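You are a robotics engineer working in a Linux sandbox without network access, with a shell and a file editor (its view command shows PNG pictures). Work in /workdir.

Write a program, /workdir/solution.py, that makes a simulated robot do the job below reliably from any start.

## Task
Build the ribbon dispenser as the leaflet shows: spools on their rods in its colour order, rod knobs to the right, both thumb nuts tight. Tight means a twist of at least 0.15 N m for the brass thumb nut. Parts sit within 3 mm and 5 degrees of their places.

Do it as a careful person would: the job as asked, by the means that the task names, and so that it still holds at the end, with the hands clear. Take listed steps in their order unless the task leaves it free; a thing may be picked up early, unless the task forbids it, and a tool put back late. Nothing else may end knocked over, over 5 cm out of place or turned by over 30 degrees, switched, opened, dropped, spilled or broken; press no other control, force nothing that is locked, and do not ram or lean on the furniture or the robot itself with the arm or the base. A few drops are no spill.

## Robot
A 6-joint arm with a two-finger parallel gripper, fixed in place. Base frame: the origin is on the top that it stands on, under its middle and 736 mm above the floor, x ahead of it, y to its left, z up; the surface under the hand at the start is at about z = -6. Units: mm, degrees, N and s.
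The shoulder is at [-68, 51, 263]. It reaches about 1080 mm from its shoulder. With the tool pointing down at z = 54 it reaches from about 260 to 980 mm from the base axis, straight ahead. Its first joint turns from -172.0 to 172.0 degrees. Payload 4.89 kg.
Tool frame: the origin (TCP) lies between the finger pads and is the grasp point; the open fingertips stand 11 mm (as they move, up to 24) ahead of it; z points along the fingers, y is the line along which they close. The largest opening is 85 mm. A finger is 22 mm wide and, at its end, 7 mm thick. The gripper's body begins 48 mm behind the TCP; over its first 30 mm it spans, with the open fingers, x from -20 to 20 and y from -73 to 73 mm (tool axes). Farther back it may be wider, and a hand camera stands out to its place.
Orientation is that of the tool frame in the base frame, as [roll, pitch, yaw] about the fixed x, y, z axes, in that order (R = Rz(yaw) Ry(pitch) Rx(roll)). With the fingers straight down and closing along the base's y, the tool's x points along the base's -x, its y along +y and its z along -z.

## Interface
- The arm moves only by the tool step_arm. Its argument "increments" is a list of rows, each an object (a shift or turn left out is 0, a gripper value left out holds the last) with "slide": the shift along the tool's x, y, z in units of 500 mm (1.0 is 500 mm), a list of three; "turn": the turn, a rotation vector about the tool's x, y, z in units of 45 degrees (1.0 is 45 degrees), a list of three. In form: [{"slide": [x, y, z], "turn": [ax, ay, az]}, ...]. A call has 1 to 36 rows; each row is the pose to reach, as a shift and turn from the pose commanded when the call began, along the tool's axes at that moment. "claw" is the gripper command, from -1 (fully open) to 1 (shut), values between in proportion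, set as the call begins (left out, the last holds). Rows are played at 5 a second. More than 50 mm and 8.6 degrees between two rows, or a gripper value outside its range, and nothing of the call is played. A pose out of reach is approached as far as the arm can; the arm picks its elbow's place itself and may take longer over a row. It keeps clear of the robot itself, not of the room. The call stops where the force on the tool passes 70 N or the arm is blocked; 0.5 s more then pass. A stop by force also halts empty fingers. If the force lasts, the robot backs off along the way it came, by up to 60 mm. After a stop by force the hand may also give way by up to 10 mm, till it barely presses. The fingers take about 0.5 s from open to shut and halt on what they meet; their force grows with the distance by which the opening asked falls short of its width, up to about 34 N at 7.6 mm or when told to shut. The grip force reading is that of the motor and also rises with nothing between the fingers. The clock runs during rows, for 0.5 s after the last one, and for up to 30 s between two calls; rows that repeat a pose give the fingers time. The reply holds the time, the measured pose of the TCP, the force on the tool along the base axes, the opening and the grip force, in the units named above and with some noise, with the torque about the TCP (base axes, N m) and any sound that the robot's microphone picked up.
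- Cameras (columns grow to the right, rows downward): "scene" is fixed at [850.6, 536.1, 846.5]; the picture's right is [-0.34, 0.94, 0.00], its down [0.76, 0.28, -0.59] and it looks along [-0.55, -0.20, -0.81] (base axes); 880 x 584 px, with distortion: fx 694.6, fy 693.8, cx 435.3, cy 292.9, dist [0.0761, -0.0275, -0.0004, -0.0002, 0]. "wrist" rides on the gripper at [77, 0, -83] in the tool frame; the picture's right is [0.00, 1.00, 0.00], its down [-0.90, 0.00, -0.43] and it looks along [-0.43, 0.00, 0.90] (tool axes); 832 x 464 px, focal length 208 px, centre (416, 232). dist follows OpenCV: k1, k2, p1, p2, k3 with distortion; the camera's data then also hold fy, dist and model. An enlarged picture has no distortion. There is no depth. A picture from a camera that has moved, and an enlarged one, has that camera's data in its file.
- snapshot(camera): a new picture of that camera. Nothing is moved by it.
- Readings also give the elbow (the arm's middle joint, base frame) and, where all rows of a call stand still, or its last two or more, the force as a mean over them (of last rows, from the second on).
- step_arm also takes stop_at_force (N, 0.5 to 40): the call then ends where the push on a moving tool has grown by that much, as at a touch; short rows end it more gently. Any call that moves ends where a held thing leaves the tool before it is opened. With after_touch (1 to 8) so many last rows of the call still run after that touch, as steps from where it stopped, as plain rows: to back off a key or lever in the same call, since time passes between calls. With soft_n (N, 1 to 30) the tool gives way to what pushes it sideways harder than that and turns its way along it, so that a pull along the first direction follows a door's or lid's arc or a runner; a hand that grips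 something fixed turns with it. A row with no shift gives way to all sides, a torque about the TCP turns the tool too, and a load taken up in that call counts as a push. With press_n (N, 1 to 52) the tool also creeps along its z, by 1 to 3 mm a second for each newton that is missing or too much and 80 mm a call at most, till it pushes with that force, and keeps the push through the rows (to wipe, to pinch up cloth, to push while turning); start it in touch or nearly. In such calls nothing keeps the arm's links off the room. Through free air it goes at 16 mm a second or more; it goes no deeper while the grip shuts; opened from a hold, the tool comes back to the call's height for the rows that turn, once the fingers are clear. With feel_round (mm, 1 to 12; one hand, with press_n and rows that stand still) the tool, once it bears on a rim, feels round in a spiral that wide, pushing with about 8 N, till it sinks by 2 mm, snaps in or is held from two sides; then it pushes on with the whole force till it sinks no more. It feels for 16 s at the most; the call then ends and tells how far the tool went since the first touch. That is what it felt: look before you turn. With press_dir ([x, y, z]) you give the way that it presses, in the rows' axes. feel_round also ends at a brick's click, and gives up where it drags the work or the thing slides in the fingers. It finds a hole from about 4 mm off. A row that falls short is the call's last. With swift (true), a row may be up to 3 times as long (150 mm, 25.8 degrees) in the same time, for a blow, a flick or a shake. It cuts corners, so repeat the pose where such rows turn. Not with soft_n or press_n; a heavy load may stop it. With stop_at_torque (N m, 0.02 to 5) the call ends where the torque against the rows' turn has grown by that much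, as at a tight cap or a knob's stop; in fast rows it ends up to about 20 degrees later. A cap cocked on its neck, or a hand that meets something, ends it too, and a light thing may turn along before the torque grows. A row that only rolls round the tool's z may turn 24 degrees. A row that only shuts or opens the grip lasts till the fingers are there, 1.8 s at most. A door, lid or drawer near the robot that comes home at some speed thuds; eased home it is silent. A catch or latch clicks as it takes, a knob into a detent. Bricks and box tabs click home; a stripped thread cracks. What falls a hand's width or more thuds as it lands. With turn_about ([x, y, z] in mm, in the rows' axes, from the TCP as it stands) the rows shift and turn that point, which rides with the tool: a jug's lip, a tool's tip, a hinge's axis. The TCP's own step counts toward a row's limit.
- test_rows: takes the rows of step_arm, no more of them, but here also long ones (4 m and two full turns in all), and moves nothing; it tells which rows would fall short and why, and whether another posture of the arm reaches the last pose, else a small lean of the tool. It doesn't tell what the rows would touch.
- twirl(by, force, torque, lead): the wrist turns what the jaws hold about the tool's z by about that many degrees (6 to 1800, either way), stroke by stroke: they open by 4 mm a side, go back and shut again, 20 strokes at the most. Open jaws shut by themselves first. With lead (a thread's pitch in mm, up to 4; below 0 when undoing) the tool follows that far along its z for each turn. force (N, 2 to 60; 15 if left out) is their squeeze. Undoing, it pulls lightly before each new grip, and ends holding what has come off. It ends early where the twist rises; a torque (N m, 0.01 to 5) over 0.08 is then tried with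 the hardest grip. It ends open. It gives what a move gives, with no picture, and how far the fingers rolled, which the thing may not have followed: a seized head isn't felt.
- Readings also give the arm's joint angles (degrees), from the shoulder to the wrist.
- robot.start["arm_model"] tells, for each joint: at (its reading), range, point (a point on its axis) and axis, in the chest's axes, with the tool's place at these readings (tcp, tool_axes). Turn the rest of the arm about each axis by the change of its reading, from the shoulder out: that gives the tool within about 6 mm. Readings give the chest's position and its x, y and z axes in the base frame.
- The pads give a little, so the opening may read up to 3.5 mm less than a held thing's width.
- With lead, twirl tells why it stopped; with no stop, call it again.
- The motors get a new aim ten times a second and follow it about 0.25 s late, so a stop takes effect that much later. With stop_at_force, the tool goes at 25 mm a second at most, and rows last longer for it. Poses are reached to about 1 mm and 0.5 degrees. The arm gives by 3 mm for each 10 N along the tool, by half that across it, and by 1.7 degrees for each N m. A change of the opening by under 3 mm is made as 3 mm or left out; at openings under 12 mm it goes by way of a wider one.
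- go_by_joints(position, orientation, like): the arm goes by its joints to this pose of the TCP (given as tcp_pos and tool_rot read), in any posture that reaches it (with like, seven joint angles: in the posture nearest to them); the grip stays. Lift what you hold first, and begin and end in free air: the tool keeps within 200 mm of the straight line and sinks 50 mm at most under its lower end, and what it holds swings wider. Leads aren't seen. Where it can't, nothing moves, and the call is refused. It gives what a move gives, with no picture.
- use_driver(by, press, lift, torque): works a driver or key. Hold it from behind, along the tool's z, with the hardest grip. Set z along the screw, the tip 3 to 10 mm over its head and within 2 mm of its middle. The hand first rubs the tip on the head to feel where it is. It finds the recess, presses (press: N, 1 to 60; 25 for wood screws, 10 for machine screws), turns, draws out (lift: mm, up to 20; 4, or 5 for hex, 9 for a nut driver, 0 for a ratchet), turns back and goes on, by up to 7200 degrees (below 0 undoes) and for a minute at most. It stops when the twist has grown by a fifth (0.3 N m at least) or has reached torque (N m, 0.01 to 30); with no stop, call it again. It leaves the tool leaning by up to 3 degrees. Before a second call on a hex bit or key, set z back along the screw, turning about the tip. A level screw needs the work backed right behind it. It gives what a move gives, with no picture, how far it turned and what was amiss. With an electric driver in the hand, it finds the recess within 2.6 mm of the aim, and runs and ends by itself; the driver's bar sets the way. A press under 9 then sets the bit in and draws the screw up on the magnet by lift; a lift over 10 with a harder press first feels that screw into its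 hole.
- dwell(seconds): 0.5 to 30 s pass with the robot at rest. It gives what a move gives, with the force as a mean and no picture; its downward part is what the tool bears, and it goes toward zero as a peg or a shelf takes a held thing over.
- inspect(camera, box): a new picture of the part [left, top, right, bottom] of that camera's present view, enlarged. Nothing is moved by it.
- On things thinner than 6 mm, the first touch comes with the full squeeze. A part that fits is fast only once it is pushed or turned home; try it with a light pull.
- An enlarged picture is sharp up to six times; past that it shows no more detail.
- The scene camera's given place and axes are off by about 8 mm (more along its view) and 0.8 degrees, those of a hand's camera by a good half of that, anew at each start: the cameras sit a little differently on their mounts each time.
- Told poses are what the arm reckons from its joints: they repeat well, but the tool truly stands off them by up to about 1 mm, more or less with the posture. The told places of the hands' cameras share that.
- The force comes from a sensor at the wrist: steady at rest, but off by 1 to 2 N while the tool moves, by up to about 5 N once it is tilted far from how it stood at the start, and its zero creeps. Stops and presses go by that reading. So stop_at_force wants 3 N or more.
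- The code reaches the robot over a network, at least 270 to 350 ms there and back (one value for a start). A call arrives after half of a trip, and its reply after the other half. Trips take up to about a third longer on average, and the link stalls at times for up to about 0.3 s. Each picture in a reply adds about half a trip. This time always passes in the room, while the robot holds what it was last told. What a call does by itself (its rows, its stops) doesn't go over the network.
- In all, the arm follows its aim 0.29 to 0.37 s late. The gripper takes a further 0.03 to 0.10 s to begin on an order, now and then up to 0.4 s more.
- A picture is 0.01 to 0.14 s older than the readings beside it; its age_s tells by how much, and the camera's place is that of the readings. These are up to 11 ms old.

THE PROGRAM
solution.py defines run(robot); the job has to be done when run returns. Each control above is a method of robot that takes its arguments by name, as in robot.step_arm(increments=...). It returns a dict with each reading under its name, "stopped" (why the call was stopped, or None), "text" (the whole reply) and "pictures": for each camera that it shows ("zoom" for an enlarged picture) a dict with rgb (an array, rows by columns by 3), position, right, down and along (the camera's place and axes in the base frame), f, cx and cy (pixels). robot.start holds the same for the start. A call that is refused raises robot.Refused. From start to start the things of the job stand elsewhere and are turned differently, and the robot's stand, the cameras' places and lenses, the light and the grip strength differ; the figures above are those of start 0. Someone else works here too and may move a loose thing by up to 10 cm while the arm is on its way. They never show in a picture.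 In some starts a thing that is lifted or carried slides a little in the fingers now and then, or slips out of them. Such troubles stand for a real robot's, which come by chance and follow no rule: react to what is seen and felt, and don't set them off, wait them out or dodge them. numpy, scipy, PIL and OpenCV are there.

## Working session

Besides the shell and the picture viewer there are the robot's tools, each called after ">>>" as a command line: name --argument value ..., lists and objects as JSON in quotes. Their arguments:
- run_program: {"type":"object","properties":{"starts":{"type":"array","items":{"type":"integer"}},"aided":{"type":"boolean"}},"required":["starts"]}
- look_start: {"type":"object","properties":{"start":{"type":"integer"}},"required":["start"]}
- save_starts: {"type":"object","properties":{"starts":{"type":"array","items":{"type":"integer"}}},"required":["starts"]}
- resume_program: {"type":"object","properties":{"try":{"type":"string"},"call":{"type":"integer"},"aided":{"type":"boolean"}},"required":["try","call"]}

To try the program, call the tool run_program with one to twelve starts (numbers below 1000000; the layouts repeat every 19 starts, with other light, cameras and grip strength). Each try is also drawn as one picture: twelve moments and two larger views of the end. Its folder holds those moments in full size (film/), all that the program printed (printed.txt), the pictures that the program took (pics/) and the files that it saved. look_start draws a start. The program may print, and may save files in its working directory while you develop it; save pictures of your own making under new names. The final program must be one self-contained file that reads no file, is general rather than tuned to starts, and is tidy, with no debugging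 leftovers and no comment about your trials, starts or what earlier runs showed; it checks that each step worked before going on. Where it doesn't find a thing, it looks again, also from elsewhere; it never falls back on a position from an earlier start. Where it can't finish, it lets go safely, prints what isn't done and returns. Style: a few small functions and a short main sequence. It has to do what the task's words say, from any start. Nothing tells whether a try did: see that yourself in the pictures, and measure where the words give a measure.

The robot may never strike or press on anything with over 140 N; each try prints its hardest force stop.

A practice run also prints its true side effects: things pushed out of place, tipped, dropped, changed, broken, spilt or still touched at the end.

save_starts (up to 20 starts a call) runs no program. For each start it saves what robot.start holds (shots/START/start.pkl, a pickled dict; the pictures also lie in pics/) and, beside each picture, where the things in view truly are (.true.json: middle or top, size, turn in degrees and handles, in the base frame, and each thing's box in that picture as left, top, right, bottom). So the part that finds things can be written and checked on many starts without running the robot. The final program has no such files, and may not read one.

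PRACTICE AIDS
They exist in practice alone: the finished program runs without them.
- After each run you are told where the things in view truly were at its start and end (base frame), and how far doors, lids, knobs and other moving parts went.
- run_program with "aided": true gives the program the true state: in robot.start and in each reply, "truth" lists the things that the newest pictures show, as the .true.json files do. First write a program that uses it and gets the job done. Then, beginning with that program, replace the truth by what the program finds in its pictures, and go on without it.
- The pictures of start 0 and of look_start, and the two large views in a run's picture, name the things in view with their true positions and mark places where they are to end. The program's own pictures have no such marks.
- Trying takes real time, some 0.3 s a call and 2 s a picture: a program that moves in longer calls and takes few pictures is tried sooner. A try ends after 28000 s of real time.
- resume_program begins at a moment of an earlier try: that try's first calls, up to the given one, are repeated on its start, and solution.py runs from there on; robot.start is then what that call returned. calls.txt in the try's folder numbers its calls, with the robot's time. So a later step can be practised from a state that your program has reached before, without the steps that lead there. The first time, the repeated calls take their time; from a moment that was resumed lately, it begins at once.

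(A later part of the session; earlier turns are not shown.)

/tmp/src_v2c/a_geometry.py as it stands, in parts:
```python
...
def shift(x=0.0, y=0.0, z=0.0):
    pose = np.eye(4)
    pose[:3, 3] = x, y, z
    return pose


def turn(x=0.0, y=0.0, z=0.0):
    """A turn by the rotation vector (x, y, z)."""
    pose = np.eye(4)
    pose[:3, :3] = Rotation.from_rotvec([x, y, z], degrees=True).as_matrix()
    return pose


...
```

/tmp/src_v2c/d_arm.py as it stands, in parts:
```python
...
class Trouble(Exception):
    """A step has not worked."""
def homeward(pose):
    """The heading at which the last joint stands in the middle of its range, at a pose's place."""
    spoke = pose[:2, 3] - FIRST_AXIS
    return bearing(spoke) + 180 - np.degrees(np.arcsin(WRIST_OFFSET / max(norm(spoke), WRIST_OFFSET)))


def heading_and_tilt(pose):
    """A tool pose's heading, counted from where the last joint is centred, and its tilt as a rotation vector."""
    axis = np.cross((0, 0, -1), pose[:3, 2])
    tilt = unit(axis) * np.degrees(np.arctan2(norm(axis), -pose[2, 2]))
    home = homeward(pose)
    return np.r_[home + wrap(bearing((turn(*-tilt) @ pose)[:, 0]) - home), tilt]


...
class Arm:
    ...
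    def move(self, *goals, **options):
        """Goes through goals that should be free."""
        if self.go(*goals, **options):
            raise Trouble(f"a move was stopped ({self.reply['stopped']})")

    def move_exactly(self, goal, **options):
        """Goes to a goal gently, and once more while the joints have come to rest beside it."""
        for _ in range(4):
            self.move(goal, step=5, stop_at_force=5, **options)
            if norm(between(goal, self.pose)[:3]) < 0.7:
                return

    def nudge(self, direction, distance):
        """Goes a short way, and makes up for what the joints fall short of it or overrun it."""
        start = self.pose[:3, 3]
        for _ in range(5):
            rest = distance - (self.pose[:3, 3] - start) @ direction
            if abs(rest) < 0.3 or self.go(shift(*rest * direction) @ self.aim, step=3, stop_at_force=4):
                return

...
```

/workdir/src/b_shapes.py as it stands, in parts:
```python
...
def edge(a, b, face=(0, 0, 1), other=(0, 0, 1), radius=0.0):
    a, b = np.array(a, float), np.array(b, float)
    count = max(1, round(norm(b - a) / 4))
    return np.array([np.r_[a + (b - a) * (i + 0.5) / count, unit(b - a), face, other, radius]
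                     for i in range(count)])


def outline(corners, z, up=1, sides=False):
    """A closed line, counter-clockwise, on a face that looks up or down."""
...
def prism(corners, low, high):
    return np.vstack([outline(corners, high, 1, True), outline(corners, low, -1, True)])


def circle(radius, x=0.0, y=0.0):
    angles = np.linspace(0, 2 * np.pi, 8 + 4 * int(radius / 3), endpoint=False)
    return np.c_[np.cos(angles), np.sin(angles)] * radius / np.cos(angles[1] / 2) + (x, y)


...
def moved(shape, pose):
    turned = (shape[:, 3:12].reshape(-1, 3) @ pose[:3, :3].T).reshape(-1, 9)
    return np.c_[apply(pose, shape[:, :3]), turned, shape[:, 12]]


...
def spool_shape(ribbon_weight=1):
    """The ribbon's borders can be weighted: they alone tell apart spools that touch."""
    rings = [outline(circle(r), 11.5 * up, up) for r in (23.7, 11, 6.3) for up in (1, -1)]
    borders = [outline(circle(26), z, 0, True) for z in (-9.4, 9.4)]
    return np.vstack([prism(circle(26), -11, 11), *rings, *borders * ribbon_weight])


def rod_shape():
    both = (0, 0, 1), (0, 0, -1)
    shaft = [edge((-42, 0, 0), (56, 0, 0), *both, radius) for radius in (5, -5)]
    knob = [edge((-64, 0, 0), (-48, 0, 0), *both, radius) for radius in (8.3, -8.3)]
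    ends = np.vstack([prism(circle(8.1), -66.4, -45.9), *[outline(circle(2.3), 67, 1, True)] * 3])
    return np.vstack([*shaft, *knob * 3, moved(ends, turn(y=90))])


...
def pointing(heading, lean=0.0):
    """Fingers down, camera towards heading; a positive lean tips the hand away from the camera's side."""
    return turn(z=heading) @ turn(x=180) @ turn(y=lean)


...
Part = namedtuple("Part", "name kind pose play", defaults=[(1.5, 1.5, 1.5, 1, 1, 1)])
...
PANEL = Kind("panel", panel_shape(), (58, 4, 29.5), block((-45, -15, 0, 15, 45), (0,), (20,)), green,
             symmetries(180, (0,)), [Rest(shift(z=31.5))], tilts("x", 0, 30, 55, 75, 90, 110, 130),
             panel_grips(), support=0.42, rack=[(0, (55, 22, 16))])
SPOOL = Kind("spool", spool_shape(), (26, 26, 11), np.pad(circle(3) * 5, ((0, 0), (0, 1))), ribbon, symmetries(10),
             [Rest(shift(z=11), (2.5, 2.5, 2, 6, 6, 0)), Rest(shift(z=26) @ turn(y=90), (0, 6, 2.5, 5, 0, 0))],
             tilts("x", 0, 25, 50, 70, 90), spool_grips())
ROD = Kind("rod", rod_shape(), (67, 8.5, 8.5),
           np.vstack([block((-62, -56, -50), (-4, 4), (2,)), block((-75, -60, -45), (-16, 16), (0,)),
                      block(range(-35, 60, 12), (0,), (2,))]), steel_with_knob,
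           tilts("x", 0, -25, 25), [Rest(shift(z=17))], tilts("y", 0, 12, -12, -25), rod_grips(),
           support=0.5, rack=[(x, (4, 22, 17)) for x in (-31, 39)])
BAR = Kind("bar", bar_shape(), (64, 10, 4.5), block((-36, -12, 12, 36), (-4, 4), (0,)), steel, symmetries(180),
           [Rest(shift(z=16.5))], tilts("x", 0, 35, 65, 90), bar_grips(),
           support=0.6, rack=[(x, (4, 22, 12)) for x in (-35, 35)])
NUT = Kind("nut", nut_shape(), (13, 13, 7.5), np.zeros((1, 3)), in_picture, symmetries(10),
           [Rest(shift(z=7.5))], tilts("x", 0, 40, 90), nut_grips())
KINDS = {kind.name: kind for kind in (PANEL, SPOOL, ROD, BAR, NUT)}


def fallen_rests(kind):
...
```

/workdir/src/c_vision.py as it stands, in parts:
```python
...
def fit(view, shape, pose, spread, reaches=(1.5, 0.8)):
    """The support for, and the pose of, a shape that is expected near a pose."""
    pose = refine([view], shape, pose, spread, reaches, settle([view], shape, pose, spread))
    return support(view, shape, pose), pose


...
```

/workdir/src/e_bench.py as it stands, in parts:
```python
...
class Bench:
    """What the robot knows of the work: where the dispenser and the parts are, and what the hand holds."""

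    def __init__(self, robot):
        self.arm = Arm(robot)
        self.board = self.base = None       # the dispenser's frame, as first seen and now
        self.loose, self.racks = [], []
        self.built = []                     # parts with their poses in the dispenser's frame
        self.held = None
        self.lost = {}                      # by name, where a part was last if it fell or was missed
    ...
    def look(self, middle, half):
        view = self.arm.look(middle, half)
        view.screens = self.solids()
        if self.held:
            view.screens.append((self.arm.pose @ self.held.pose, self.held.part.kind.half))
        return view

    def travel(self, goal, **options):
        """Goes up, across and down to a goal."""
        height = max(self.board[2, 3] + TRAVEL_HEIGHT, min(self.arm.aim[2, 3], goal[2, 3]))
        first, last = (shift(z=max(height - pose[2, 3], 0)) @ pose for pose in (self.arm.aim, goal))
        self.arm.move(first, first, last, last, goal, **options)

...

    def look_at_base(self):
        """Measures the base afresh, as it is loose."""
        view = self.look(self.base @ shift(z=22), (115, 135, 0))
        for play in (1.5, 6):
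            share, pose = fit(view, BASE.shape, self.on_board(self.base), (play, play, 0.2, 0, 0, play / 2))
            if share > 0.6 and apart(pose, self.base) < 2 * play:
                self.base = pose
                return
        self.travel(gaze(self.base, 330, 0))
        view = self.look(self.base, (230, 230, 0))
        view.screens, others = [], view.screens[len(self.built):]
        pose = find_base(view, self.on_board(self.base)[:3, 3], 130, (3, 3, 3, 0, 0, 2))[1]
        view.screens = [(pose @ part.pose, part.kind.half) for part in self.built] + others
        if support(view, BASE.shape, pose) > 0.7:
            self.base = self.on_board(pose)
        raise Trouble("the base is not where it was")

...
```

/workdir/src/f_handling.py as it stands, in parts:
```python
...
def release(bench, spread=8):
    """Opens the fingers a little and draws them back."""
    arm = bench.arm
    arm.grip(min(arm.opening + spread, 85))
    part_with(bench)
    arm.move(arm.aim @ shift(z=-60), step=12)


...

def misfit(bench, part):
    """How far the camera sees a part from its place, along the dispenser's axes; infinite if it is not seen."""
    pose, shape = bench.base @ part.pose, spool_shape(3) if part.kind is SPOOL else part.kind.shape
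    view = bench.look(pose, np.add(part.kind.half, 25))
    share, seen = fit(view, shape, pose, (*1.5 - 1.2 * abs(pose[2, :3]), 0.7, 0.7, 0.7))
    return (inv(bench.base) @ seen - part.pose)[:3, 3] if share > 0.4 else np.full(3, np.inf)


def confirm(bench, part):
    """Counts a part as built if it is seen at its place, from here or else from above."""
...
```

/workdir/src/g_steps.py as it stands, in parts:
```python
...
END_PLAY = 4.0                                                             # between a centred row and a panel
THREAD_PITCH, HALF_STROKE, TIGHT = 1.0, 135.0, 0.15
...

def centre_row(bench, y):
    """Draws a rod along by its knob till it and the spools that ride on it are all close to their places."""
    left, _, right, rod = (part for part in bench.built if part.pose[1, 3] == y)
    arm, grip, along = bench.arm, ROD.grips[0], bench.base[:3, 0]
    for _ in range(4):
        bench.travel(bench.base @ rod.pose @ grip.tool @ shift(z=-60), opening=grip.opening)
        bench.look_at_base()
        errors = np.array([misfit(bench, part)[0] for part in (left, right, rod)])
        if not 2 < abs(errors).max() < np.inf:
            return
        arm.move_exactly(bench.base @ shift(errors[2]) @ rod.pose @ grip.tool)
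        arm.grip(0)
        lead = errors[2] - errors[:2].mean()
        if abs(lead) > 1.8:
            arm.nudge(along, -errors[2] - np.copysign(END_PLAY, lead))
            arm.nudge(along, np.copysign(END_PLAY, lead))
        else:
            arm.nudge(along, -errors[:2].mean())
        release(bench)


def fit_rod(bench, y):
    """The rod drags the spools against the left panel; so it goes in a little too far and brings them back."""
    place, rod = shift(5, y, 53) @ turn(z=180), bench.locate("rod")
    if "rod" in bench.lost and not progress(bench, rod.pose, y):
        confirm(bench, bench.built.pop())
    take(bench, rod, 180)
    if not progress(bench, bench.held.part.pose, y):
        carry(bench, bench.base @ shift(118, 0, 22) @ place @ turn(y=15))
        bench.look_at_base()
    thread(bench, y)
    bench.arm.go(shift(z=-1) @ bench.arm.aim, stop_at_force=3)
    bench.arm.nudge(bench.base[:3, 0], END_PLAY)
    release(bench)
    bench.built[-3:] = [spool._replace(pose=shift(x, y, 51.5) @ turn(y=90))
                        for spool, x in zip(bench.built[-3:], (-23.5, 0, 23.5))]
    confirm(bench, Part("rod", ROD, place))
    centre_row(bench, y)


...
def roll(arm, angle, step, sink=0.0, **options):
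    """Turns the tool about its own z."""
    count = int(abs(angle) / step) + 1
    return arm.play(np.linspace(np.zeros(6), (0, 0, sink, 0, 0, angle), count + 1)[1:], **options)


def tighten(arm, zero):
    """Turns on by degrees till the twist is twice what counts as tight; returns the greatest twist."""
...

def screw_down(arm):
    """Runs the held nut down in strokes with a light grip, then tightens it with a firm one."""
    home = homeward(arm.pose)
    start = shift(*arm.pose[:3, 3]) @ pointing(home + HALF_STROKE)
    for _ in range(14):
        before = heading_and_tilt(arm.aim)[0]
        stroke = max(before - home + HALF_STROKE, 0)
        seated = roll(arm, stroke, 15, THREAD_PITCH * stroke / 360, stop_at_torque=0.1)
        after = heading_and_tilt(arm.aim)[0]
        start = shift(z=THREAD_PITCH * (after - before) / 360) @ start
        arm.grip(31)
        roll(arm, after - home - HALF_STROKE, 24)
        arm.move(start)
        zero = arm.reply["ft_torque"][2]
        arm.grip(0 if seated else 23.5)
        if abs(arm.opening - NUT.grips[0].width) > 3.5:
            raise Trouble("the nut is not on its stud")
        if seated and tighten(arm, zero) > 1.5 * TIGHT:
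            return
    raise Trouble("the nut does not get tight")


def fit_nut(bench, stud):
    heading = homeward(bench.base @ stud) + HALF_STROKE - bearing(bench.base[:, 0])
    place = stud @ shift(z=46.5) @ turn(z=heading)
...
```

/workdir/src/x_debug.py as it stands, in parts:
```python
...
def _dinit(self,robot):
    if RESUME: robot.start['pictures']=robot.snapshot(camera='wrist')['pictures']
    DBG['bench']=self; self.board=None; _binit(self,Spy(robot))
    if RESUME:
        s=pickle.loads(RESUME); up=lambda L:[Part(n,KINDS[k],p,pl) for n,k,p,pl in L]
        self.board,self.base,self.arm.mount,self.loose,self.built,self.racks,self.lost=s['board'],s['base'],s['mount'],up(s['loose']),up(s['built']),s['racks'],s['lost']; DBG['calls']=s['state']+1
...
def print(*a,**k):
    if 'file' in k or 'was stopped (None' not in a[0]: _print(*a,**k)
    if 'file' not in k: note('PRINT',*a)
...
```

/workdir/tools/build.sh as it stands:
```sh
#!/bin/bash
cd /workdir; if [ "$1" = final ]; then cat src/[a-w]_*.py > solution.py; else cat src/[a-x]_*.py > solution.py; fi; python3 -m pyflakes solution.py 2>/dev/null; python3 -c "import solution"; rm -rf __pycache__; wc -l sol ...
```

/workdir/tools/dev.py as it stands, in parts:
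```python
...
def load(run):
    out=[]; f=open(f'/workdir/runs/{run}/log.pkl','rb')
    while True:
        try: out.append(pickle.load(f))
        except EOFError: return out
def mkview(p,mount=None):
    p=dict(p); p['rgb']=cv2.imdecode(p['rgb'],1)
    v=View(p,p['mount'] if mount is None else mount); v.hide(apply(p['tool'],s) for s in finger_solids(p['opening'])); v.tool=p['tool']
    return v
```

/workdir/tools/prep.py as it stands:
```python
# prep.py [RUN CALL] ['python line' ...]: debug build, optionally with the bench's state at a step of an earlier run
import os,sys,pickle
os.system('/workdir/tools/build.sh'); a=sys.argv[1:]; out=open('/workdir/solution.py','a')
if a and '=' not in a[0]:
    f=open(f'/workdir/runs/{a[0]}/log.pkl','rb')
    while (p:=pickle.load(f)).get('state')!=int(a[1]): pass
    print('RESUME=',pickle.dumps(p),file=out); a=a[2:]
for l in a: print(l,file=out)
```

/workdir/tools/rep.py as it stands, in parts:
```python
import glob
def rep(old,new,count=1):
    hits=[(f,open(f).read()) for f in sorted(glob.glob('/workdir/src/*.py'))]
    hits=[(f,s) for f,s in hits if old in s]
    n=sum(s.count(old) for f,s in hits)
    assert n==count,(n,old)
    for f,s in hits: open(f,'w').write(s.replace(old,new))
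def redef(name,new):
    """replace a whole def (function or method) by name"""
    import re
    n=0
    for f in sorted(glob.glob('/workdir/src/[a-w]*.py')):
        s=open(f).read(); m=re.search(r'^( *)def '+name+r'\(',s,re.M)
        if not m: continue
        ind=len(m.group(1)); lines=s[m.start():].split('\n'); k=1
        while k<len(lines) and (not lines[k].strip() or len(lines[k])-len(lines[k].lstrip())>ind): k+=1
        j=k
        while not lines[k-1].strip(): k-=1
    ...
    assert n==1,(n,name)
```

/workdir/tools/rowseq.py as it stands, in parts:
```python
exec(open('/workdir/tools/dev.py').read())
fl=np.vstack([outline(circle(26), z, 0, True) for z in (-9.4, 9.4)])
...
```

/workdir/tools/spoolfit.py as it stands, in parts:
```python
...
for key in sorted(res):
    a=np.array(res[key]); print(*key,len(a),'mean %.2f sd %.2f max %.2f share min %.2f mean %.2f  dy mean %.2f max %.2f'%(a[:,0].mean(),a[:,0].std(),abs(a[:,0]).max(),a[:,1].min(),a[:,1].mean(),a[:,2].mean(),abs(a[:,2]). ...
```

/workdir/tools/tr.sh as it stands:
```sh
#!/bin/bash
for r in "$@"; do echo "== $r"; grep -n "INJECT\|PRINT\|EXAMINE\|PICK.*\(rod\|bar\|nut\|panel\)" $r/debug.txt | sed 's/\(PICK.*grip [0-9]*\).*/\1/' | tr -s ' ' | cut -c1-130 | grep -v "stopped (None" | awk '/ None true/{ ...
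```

View /tmp/m.png

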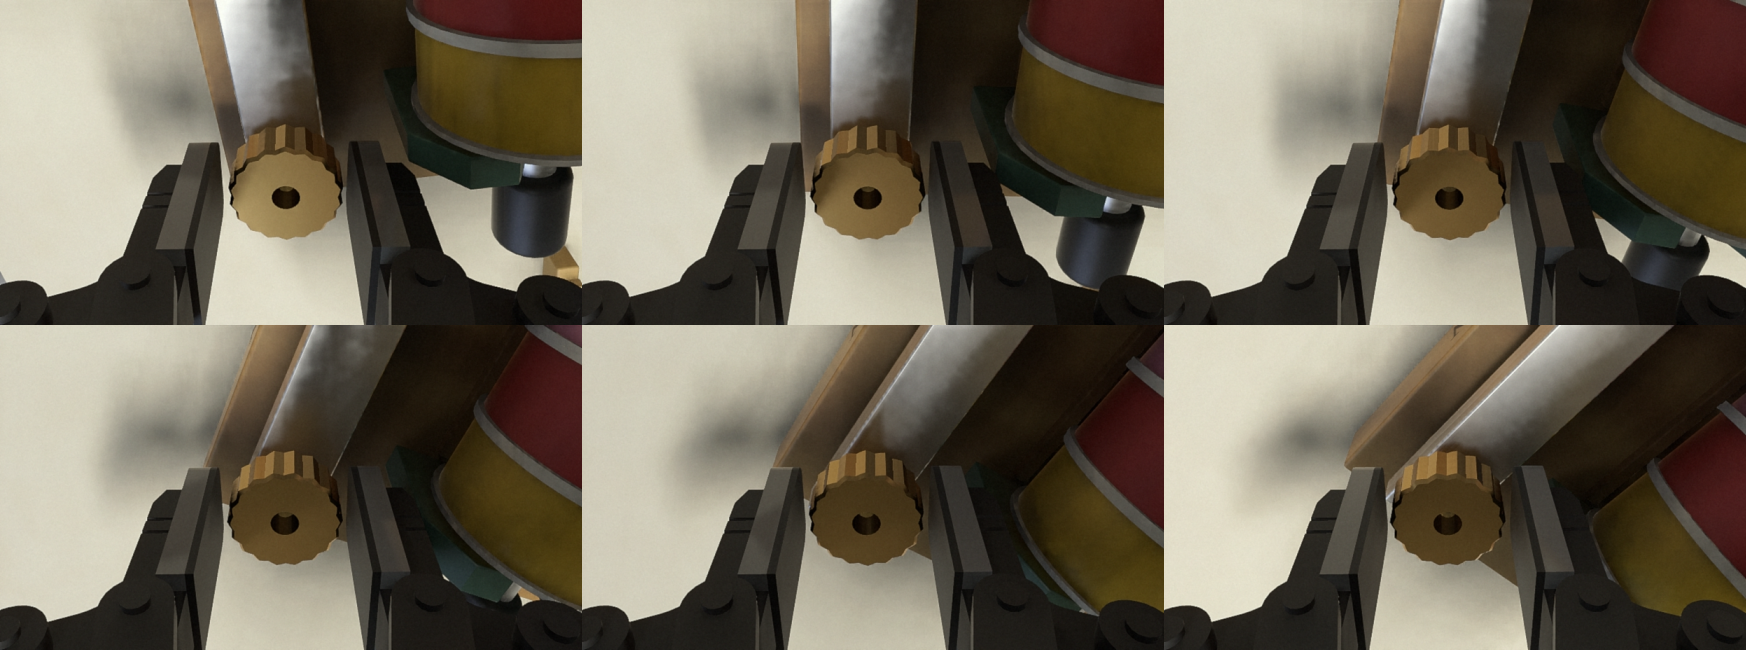

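```bash
cd /workdir && cp -r src /tmp/src_v3 && python3 - <<'E'
exec(open('tools/rep.py').read())
redef('screw_down','''
def screw_down(arm):
    """Runs the held nut down in strokes with a light grip, then tightens it with a firm one."""
    home = homeward(arm.pose)
    start = shift(z=2) @ shift(*arm.pose[:3, 3]) @ pointing(home + HALF_STROKE)
    light_grip = np.interp(arm.reply["finger_force"], (20, 30), (19.5, 23.5))
    for count in range(14):
        before = heading_and_tilt(arm.aim)[0]
        stroke = max(before - home + HALF_STROKE, 0)
        seated = roll(arm, stroke, 15, THREAD_PITCH * stroke / 360, stop_at_torque=0.1) or count > 8
        after = heading_and_tilt(arm.aim)[0]
        start = shift(z=THREAD_PITCH * (after - before) / 360) @ start
        arm.grip(31)
        arm.move(shift(z=8) @ arm.aim)      # the open fingers have to pass over a panel's corner
        roll(arm, after - home - HALF_STROKE, 24)
        arm.move(shift(z=8) @ start, start)
        zero = arm.reply["ft_torque"][2]
        arm.grip(0 if seated else light_grip)
        if abs(arm.opening - NUT.grips[0].width) > 3.5:
            raise Trouble("the nut is not on its stud")
        if seated and tighten(arm, zero) > 1.35 * TIGHT:
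            return
    raise Trouble("the nut does not get tight")
''')
rep('''def rod_shape():
    both = (0, 0, 1), (0, 0, -1)
    shaft = [edge((-42, 0, 0), (56, 0, 0), *both, radius) for radius in (5, -5)]''','''def rod_shape(bare_length=98):
    both = (0, 0, 1), (0, 0, -1)
    shaft = [edge((-42, 0, 0), (bare_length - 42, 0, 0), *both, radius) for radius in (5, -5)]''')
rep('''KINDS = {kind.name: kind for kind in (PANEL, SPOOL, ROD, BAR, NUT)}
''','''KINDS = {kind.name: kind for kind in (PANEL, SPOOL, ROD, BAR, NUT)}
FITTED_SHAPES = {SPOOL: spool_shape(ribbon_weight=3), ROD: rod_shape(bare_length=12)}
''')
redef('misfit','''
def misfit(bench, part):
    """How far the camera sees a part from its place, along the dispenser's axes; infinite if it is not seen."""
    pose, shape = bench.base @ part.pose, FITTED_SHAPES.get(part.kind, part.kind.shape)
    spread = np.r_[1 - 0.8 * abs(pose[2, :3]), 0.7, 0.7, 0.7] * part.play
    share, seen = fit(bench.look(pose, np.add(part.kind.half, 25)), shape, pose, spread)
    return (inv(bench.base) @ seen - part.pose)[:3, 3] if share > 0.4 else np.full(3, np.inf)
''')
rep('''confirm(bench, Part("rod", ROD, place))''','''confirm(bench, Part("rod", ROD, place, (6, 1, 1.5, 1, 1, 1)))''')
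redef('centre_row','''
def draw_rod(bench, rod, rod_error, spool_error):
    """Shifts a rod by its knob. If its spools are not off by as much, it first runs them against a panel."""
    arm, along, lead = bench.arm, bench.base[:3, 0], rod_error - spool_error
    arm.move_exactly(bench.base @ shift(rod_error) @ rod.pose @ ROD.grips[0].tool)
    arm.grip(0)
    if abs(lead) > 1.8:
        arm.nudge(along, -rod_error - np.copysign(END_PLAY, lead))
        arm.nudge(along, np.copysign(END_PLAY, lead))
    else:
        arm.nudge(along, -spool_error)
    release(bench)


def centre_row(bench, y):
    """Draws a rod along till it and the spools that ride on it are all close to their places."""
    left, _, right, rod = (part for part in bench.built if part.pose[1, 3] == y)
    grip = ROD.grips[0]
    for distance in (60, 70, 80, 65, 75):
        bench.travel(bench.base @ rod.pose @ grip.tool @ shift(z=-distance), opening=grip.opening)
        bench.look_at_base()
        errors = np.array([misfit(bench, part)[0] for part in (rod, left, right)])
        if abs(errors).max() < 1.9:
            return
        if np.isfinite(errors).all():
            draw_rod(bench, rod, errors[0], errors[1:].mean())
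''')
rep('up=lambda L:[Part(n,KINDS[k],p,pl) for n,k,p,pl in L]','up=lambda L:[Part(n,KINDS[k],p,(6,1,1.5,1,1,1) if k=="rod" and p[2,3]==53 else pl) for n,k,p,pl in L]')
E
cat > tools/rodfit.py <<'E'
exec(open('/workdir/tools/dev.py').read())
def rs(a,b,r,w=1):
    both = (0, 0, 1), (0, 0, -1)
    shaft = [edge((-42, 0, 0), (-30, 0, 0), *both, radius) for radius in (5, -5)]
    knob = [edge((-64, 0, 0), (-48, 0, 0), *both, radius) for radius in (8.3, -8.3)]
    ends = np.vstack([prism(circle(r), a, b), *[outline(circle(2.3), 67, 1, True)] * 3])
    return np.vstack([*shaft, *knob * 3, *[moved(ends, turn(y=90))]*w])
VAR={'old':(ROD.shape,1.5),'new':(FITTED_SHAPES[ROD],6),'n2':(rs(-66,-46,7.4),6),'n3':(rs(-66,-46,7.4,2),6)}
res={}
rng=np.random.default_rng(1)
for run in sys.argv[1:]:
    run=run.rstrip('/').split('/')[-1]
    L=load(run); P=[p for p in L if 'rgb' in p]; F=[p for p in L if 'fit' in p]; base=None
    for f in F:
        if f['who'].startswith('look_at_base'): base=f['pose']
        if not f['who'].startswith('misfit') or len(f['shape'])!=len(ROD.shape): continue
        p=P[f['fit']]; v=mkview(p); v.screens=f['screens']; pose=f['prior']
        if p['truth']:
            th=min((t for t in p['truth'] if 'rod' in t['name']),key=lambda t:norm(np.array(t['centre'])-pose[:3,3]))
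            b=[t for t in p['truth'] if 'dispenser' in t['name']]
            if not b or norm(np.array(th['centre'])-pose[:3,3])>9: continue
            true=(np.array(th['centre'])-b[0]['centre'])@base[:3,0]
        else: true=(inv(base)@f['pose'])[0,3] if (run,f['fit'])!=('039_start321',140) else 11
        off=rng.uniform(-4,4)
        for k,(s,pl) in VAR.items():
            sh,seen=fit(v,s,pose@shift(off*(pl>2)),(pl,1,0.3,0.7,0.7,0.7))
            res.setdefault((f['who'][7:],k),[]).append(((inv(base)@seen)[0,3]-true,sh))
for key in sorted(res):
    a=np.array(res[key]); print(*key,len(a),'mean %.2f sd %.2f max %.2f share min %.2f mean %.2f'%(a[:,0].mean(),a[:,0].std(),abs(a[:,0]).max(),a[:,1].min(),a[:,1].mean()))
E
python3 tools/rodfit.py runs/03[1-9]_*; python3 tools/prep.py 039_start321 427
```

```text
centre_row n2 85 mean 0.58 sd 0.37 max 1.51 share min 0.69 mean 0.86
centre_row n3 85 mean 0.64 sd 0.41 max 1.59 share min 0.65 mean 0.82
centre_row new 85 mean 0.04 sd 0.36 max 1.18 share min 0.70 mean 0.84
centre_row old 85 mean 0.00 sd 0.71 max 5.40 share min 0.38 mean 0.73
confirm n2 33 mean 0.62 sd 0.51 max 2.04 share min 0.74 mean 0.86
confirm n3 33 mean 0.71 sd 0.46 max 2.09 share min 0.68 mean 0.83
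confirm new 33 mean 0.09 sd 0.42 max 1.10 share min 0.74 mean 0.84
confirm old 33 mean 0.16 sd 0.41 max 1.13 share min 0.66 mean 0.73
inspect_work n2 35 mean 0.42 sd 0.38 max 1.30 share min 0.63 mean 0.74
inspect_work n3 35 mean 0.43 sd 0.32 max 0.95 share min 0.45 mean 0.68
inspect_work new 35 mean -0.17 sd 0.54 max 1.63 share min 0.47 mean 0.70
inspect_work old 35 mean -0.18 sd 0.50 max 1.53 share min 0.42 mean 0.62
1576 solution.py
```

>>> resume_program --try "039_start321" --call 427 --aided true

```text
start 321: the program ran to its end; ended at 1279 s after 204 calls; force stops 0; side effects: none; picture: runs/042_start321/film.png
truly, at the start (base frame, mm): green side panel middle [318.0, 121.0, 35.0], turned -5.0 degrees; green side panel middle [373.0, 116.0, 35.0], turned -5.0 degrees; spool rod middle [660.0, 80.0, 21.0], turned 175.0 degrees; spool rod middle [715.0, 75.0, 21.0], turned 175.0 degrees; pink ribbon spool middle [277.0, 4.0, 15.0], turned -5.0 degrees; red ribbon spool middle [739.0, -54.0, 15.0], turned -5.0 degrees; yellow ribbon spool middle [617.0, -122.0, 15.0], turned -122.0 degrees; teal ribbon spool middle [281.0, -138.0, 14.0], turned -92.0 degrees; purple ribbon spool middle [644.0, -45.0, 15.0], turned -5.0 degrees; blue ribbon spool middle [366.0, -73.0, 15.0], turned 66.0 degrees; guide bar middle [771.0, 74.0, 20.0], turned 85.0 degrees; brass thumb nut middle [448.0, -96.0, 11.0], turned 44.0 degrees; brass thumb nut middle [548.0, -135.0, 11.0], turned 98.0 degrees; dispenser base middle [512.0, 43.0, 29.0], turned -5.0 degrees; cream work board middle [509.0, 18.0, 9.0], turned -5.0 degrees
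truly, at the end (base frame, mm): green side panel middle [472.0, 64.0, 41.0], turned -6.0 degrees; green side panel middle [553.0, 55.0, 41.0], turned -6.0 degrees; spool rod middle [521.0, 89.0, 57.0], turned -96.0 degrees; spool rod middle [515.0, 29.0, 57.0], turned -96.0 degrees; pink ribbon spool middle [488.0, 32.0, 55.0], turned 84.0 degrees; red ribbon spool middle [510.0, 30.0, 55.0], turned 84.0 degrees; yellow ribbon spool middle [532.0, 28.0, 55.0], turned -96.0 degrees; teal ribbon spool middle [494.0, 92.0, 55.0], turned 84.0 degrees; purple ribbon spool middle [516.0, 90.0, 55.0], turned -96.0 degrees; blue ribbon spool middle [538.0, 87.0, 55.0], turned 84.0 degrees; guide bar middle [505.0, -27.0, 38.0], turned -6.0 degrees; brass thumb nut middle [455.0, -22.0, 50.0], turned 30.0 degrees; brass thumb nut middle [554.0, -32.0, 50.0], turned 84.0 degrees; dispenser base middle [511.0, 43.0, 29.0], turned -6.0 degrees; cream work board middle [509.0, 18.0, 9.0], turned -5.0 degrees; leaflet middle [536.0, 338.0, 130.0], turned 5.0 degrees
The dispenser is built.
```

```bash
cd /workdir && python3 tools/ev.py runs/042*; grep "STOP\|TIGHT\|grip<release" runs/042_start321/debug.txt | tr -s ' ' | cut -c1-110; grep -c "grip<screw" runs/042_start321/debug.txt;  grep "roll<tighten" runs/042_start321/debug.txt | sed 's/.*Tz \(\S*\).*/\1/' | xargs; grep "misfit<centre" runs/039_start321/debug.txt | head -9 | tr -s ' ' | cut -c1-100; for r in 132 401; do N=30 tools/tr.sh runs/039_start$r | grep -v "panel\|rod"; done
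```

```text
042_start321 pan -0.5/0.7 pan 0.0/0.8 rod 0.1/0.2 rod 0.4/0.7 pin 1.8/1.9 red 0.4/0.6 yel -1.0/1.2 tea 1.5/1.6 pur 0.1/0.6 blu -1.2/1.4 bar 1.3/1.5 nut 1.1/1.3 nut 0.6/0.8  rods -0.1,1.6,0.2 -0.,1.4,0.2->[0.5, 0.2] spools [1.5, -1.0, 1.2, -1.4] | tight 0.26 0.24 | min misfit 0.71 | feel 0
 #444 t907 lower<insert [-50.6 -69.4 74.9] F [ 1.9 -1.3 -2.6] Tz 0.03 op 25.3 STOP
 #487 t1019 roll<screw_down [-50.9 -69.3 71.4] F [ 1.1 -0.1 -0.2] Tz -0.01 op 26.5 STOP stopped in row 19: the
 TIGHT 0.26 zero 0.02 19.8
 #510 t1050 grip<release [-50.8 -69.1 70.5] F [ 0.9 -0.7 -0.2] Tz 0.01 op 30.8 
 #532 t1094 lower<insert [ 48.8 -69.9 74.1] F [ 0.9 -1.2 -0.2] Tz 0.02 op 26.5 STOP
 #581 t1221 roll<screw_down [ 48.6 -70. 70.4] F [ 0.9 -0.8 -1.2] Tz -0.16 op 25.3 STOP stopped in row 3: the t
 TIGHT 0.24 zero 0.03 20.0
 #604 t1250 grip<release [ 48.8 -69.3 69.7] F [ 0.8 -0.4 -0.6] Tz 0.02 op 31.5 
34
0.18 0.19 0.23 0.28 0.24 0.21 0.2 0.15 0.14 0.1 0.1 0.06 0.04 -0.02 0.13 0.27 0.24 0.23 0.22 0.18 0.14 0.12 0.11 0.06 0.05 0.0 0.16 0.27 0.26 0.24 0.22 0.2 0.17 0.15
 FIT v59 misfit<centre_row 0.91 [-20.6 45.8 51.4] d [-0.1 -1. 2.4 -0.3 1. -0. ] 
 FIT v60 misfit<centre_row 0.88 [23.7 46.4 51.5] d [-0.2 -0.5 -0.2 0.1 0.2 0. ] 
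 FIT v61 misfit<centre_row 0.75 [ 6.3 45.9 52.7] d [-0.9 0.9 -0.1 0. 0.1 -0.2] 
 FIT v63 misfit<centre_row 0.94 [-21.9 46.7 51.5] d [-0.1 -0.2 1.3 -0.1 0.9 -0. ] 
 FIT v64 misfit<centre_row 0.92 [22.5 47.3 51.5] d [-0.2 0.3 -1.3 -0.3 0.3 -0. ] 
 FIT v65 misfit<centre_row 0.72 [ 5.1 46.9 52.8] d [ 0.2 0. -0.1 -0. -0. 0.1] 
 FIT v101 misfit<centre_row 0.88 [-22.2 -13.4 51.6] d [-0.1 -0.4 1.3 0. 1. -0. ] 
 FIT v102 misfit<centre_row 0.89 [ 22. -13.4 51.7] d [-0.2 -0.5 -1.4 0. 0.3 -0. ] 
 FIT v103 misfit<centre_row 0.70 [ 5.1 -13.4 52.9] d [-0.2 0.5 -0. -0. 0. 0.2] 
== runs/039_start132
366: PICK bar grip 0
374:PRINT guide bar: a move was stopped (stopped in row 5: the held thing left the tool; the commanded pose is now the measured on
385: EXAMINE v101 bar [253. 53. 16.] h89 [ 0. -0. 1.] true
386: PICK bar grip 0
410: PICK nut grip 0
416:PRINT left nut: the part is not in the fingers.
425: EXAMINE v113 nut [142. -99. 8.] h142 [0. 0. 1.] true
426: PICK nut grip 0
510: EXAMINE v122 nut [ -63. -175. 9.] h25 [0. 0. 1.] true
511: PICK nut grip 0
648:PRINT The dispenser is built.
== runs/039_start401
367: PICK bar grip 0
375:PRINT guide bar: a move was stopped (stopped in row 10: the held thing left the tool; the commanded pose is now the measured o
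385: EXAMINE v103 bar [225. 11. 16.] h108 [ 0.2 -0.1 1. ] true
386: PICK bar grip 1
400: PICK bar grip 0
422: PICK nut grip 0
495: PICK nut grip 0
617:PRINT The dispenser is built.
```

```bash
cd /workdir && python3 tools/prep.py && python3 -c "print([s%19 for s in (1007,1027,1048,1068,1088,1108,1129,1149)])"
```

```text
1576 solution.py
[0, 1, 3, 4, 5, 6, 8, 9]
```

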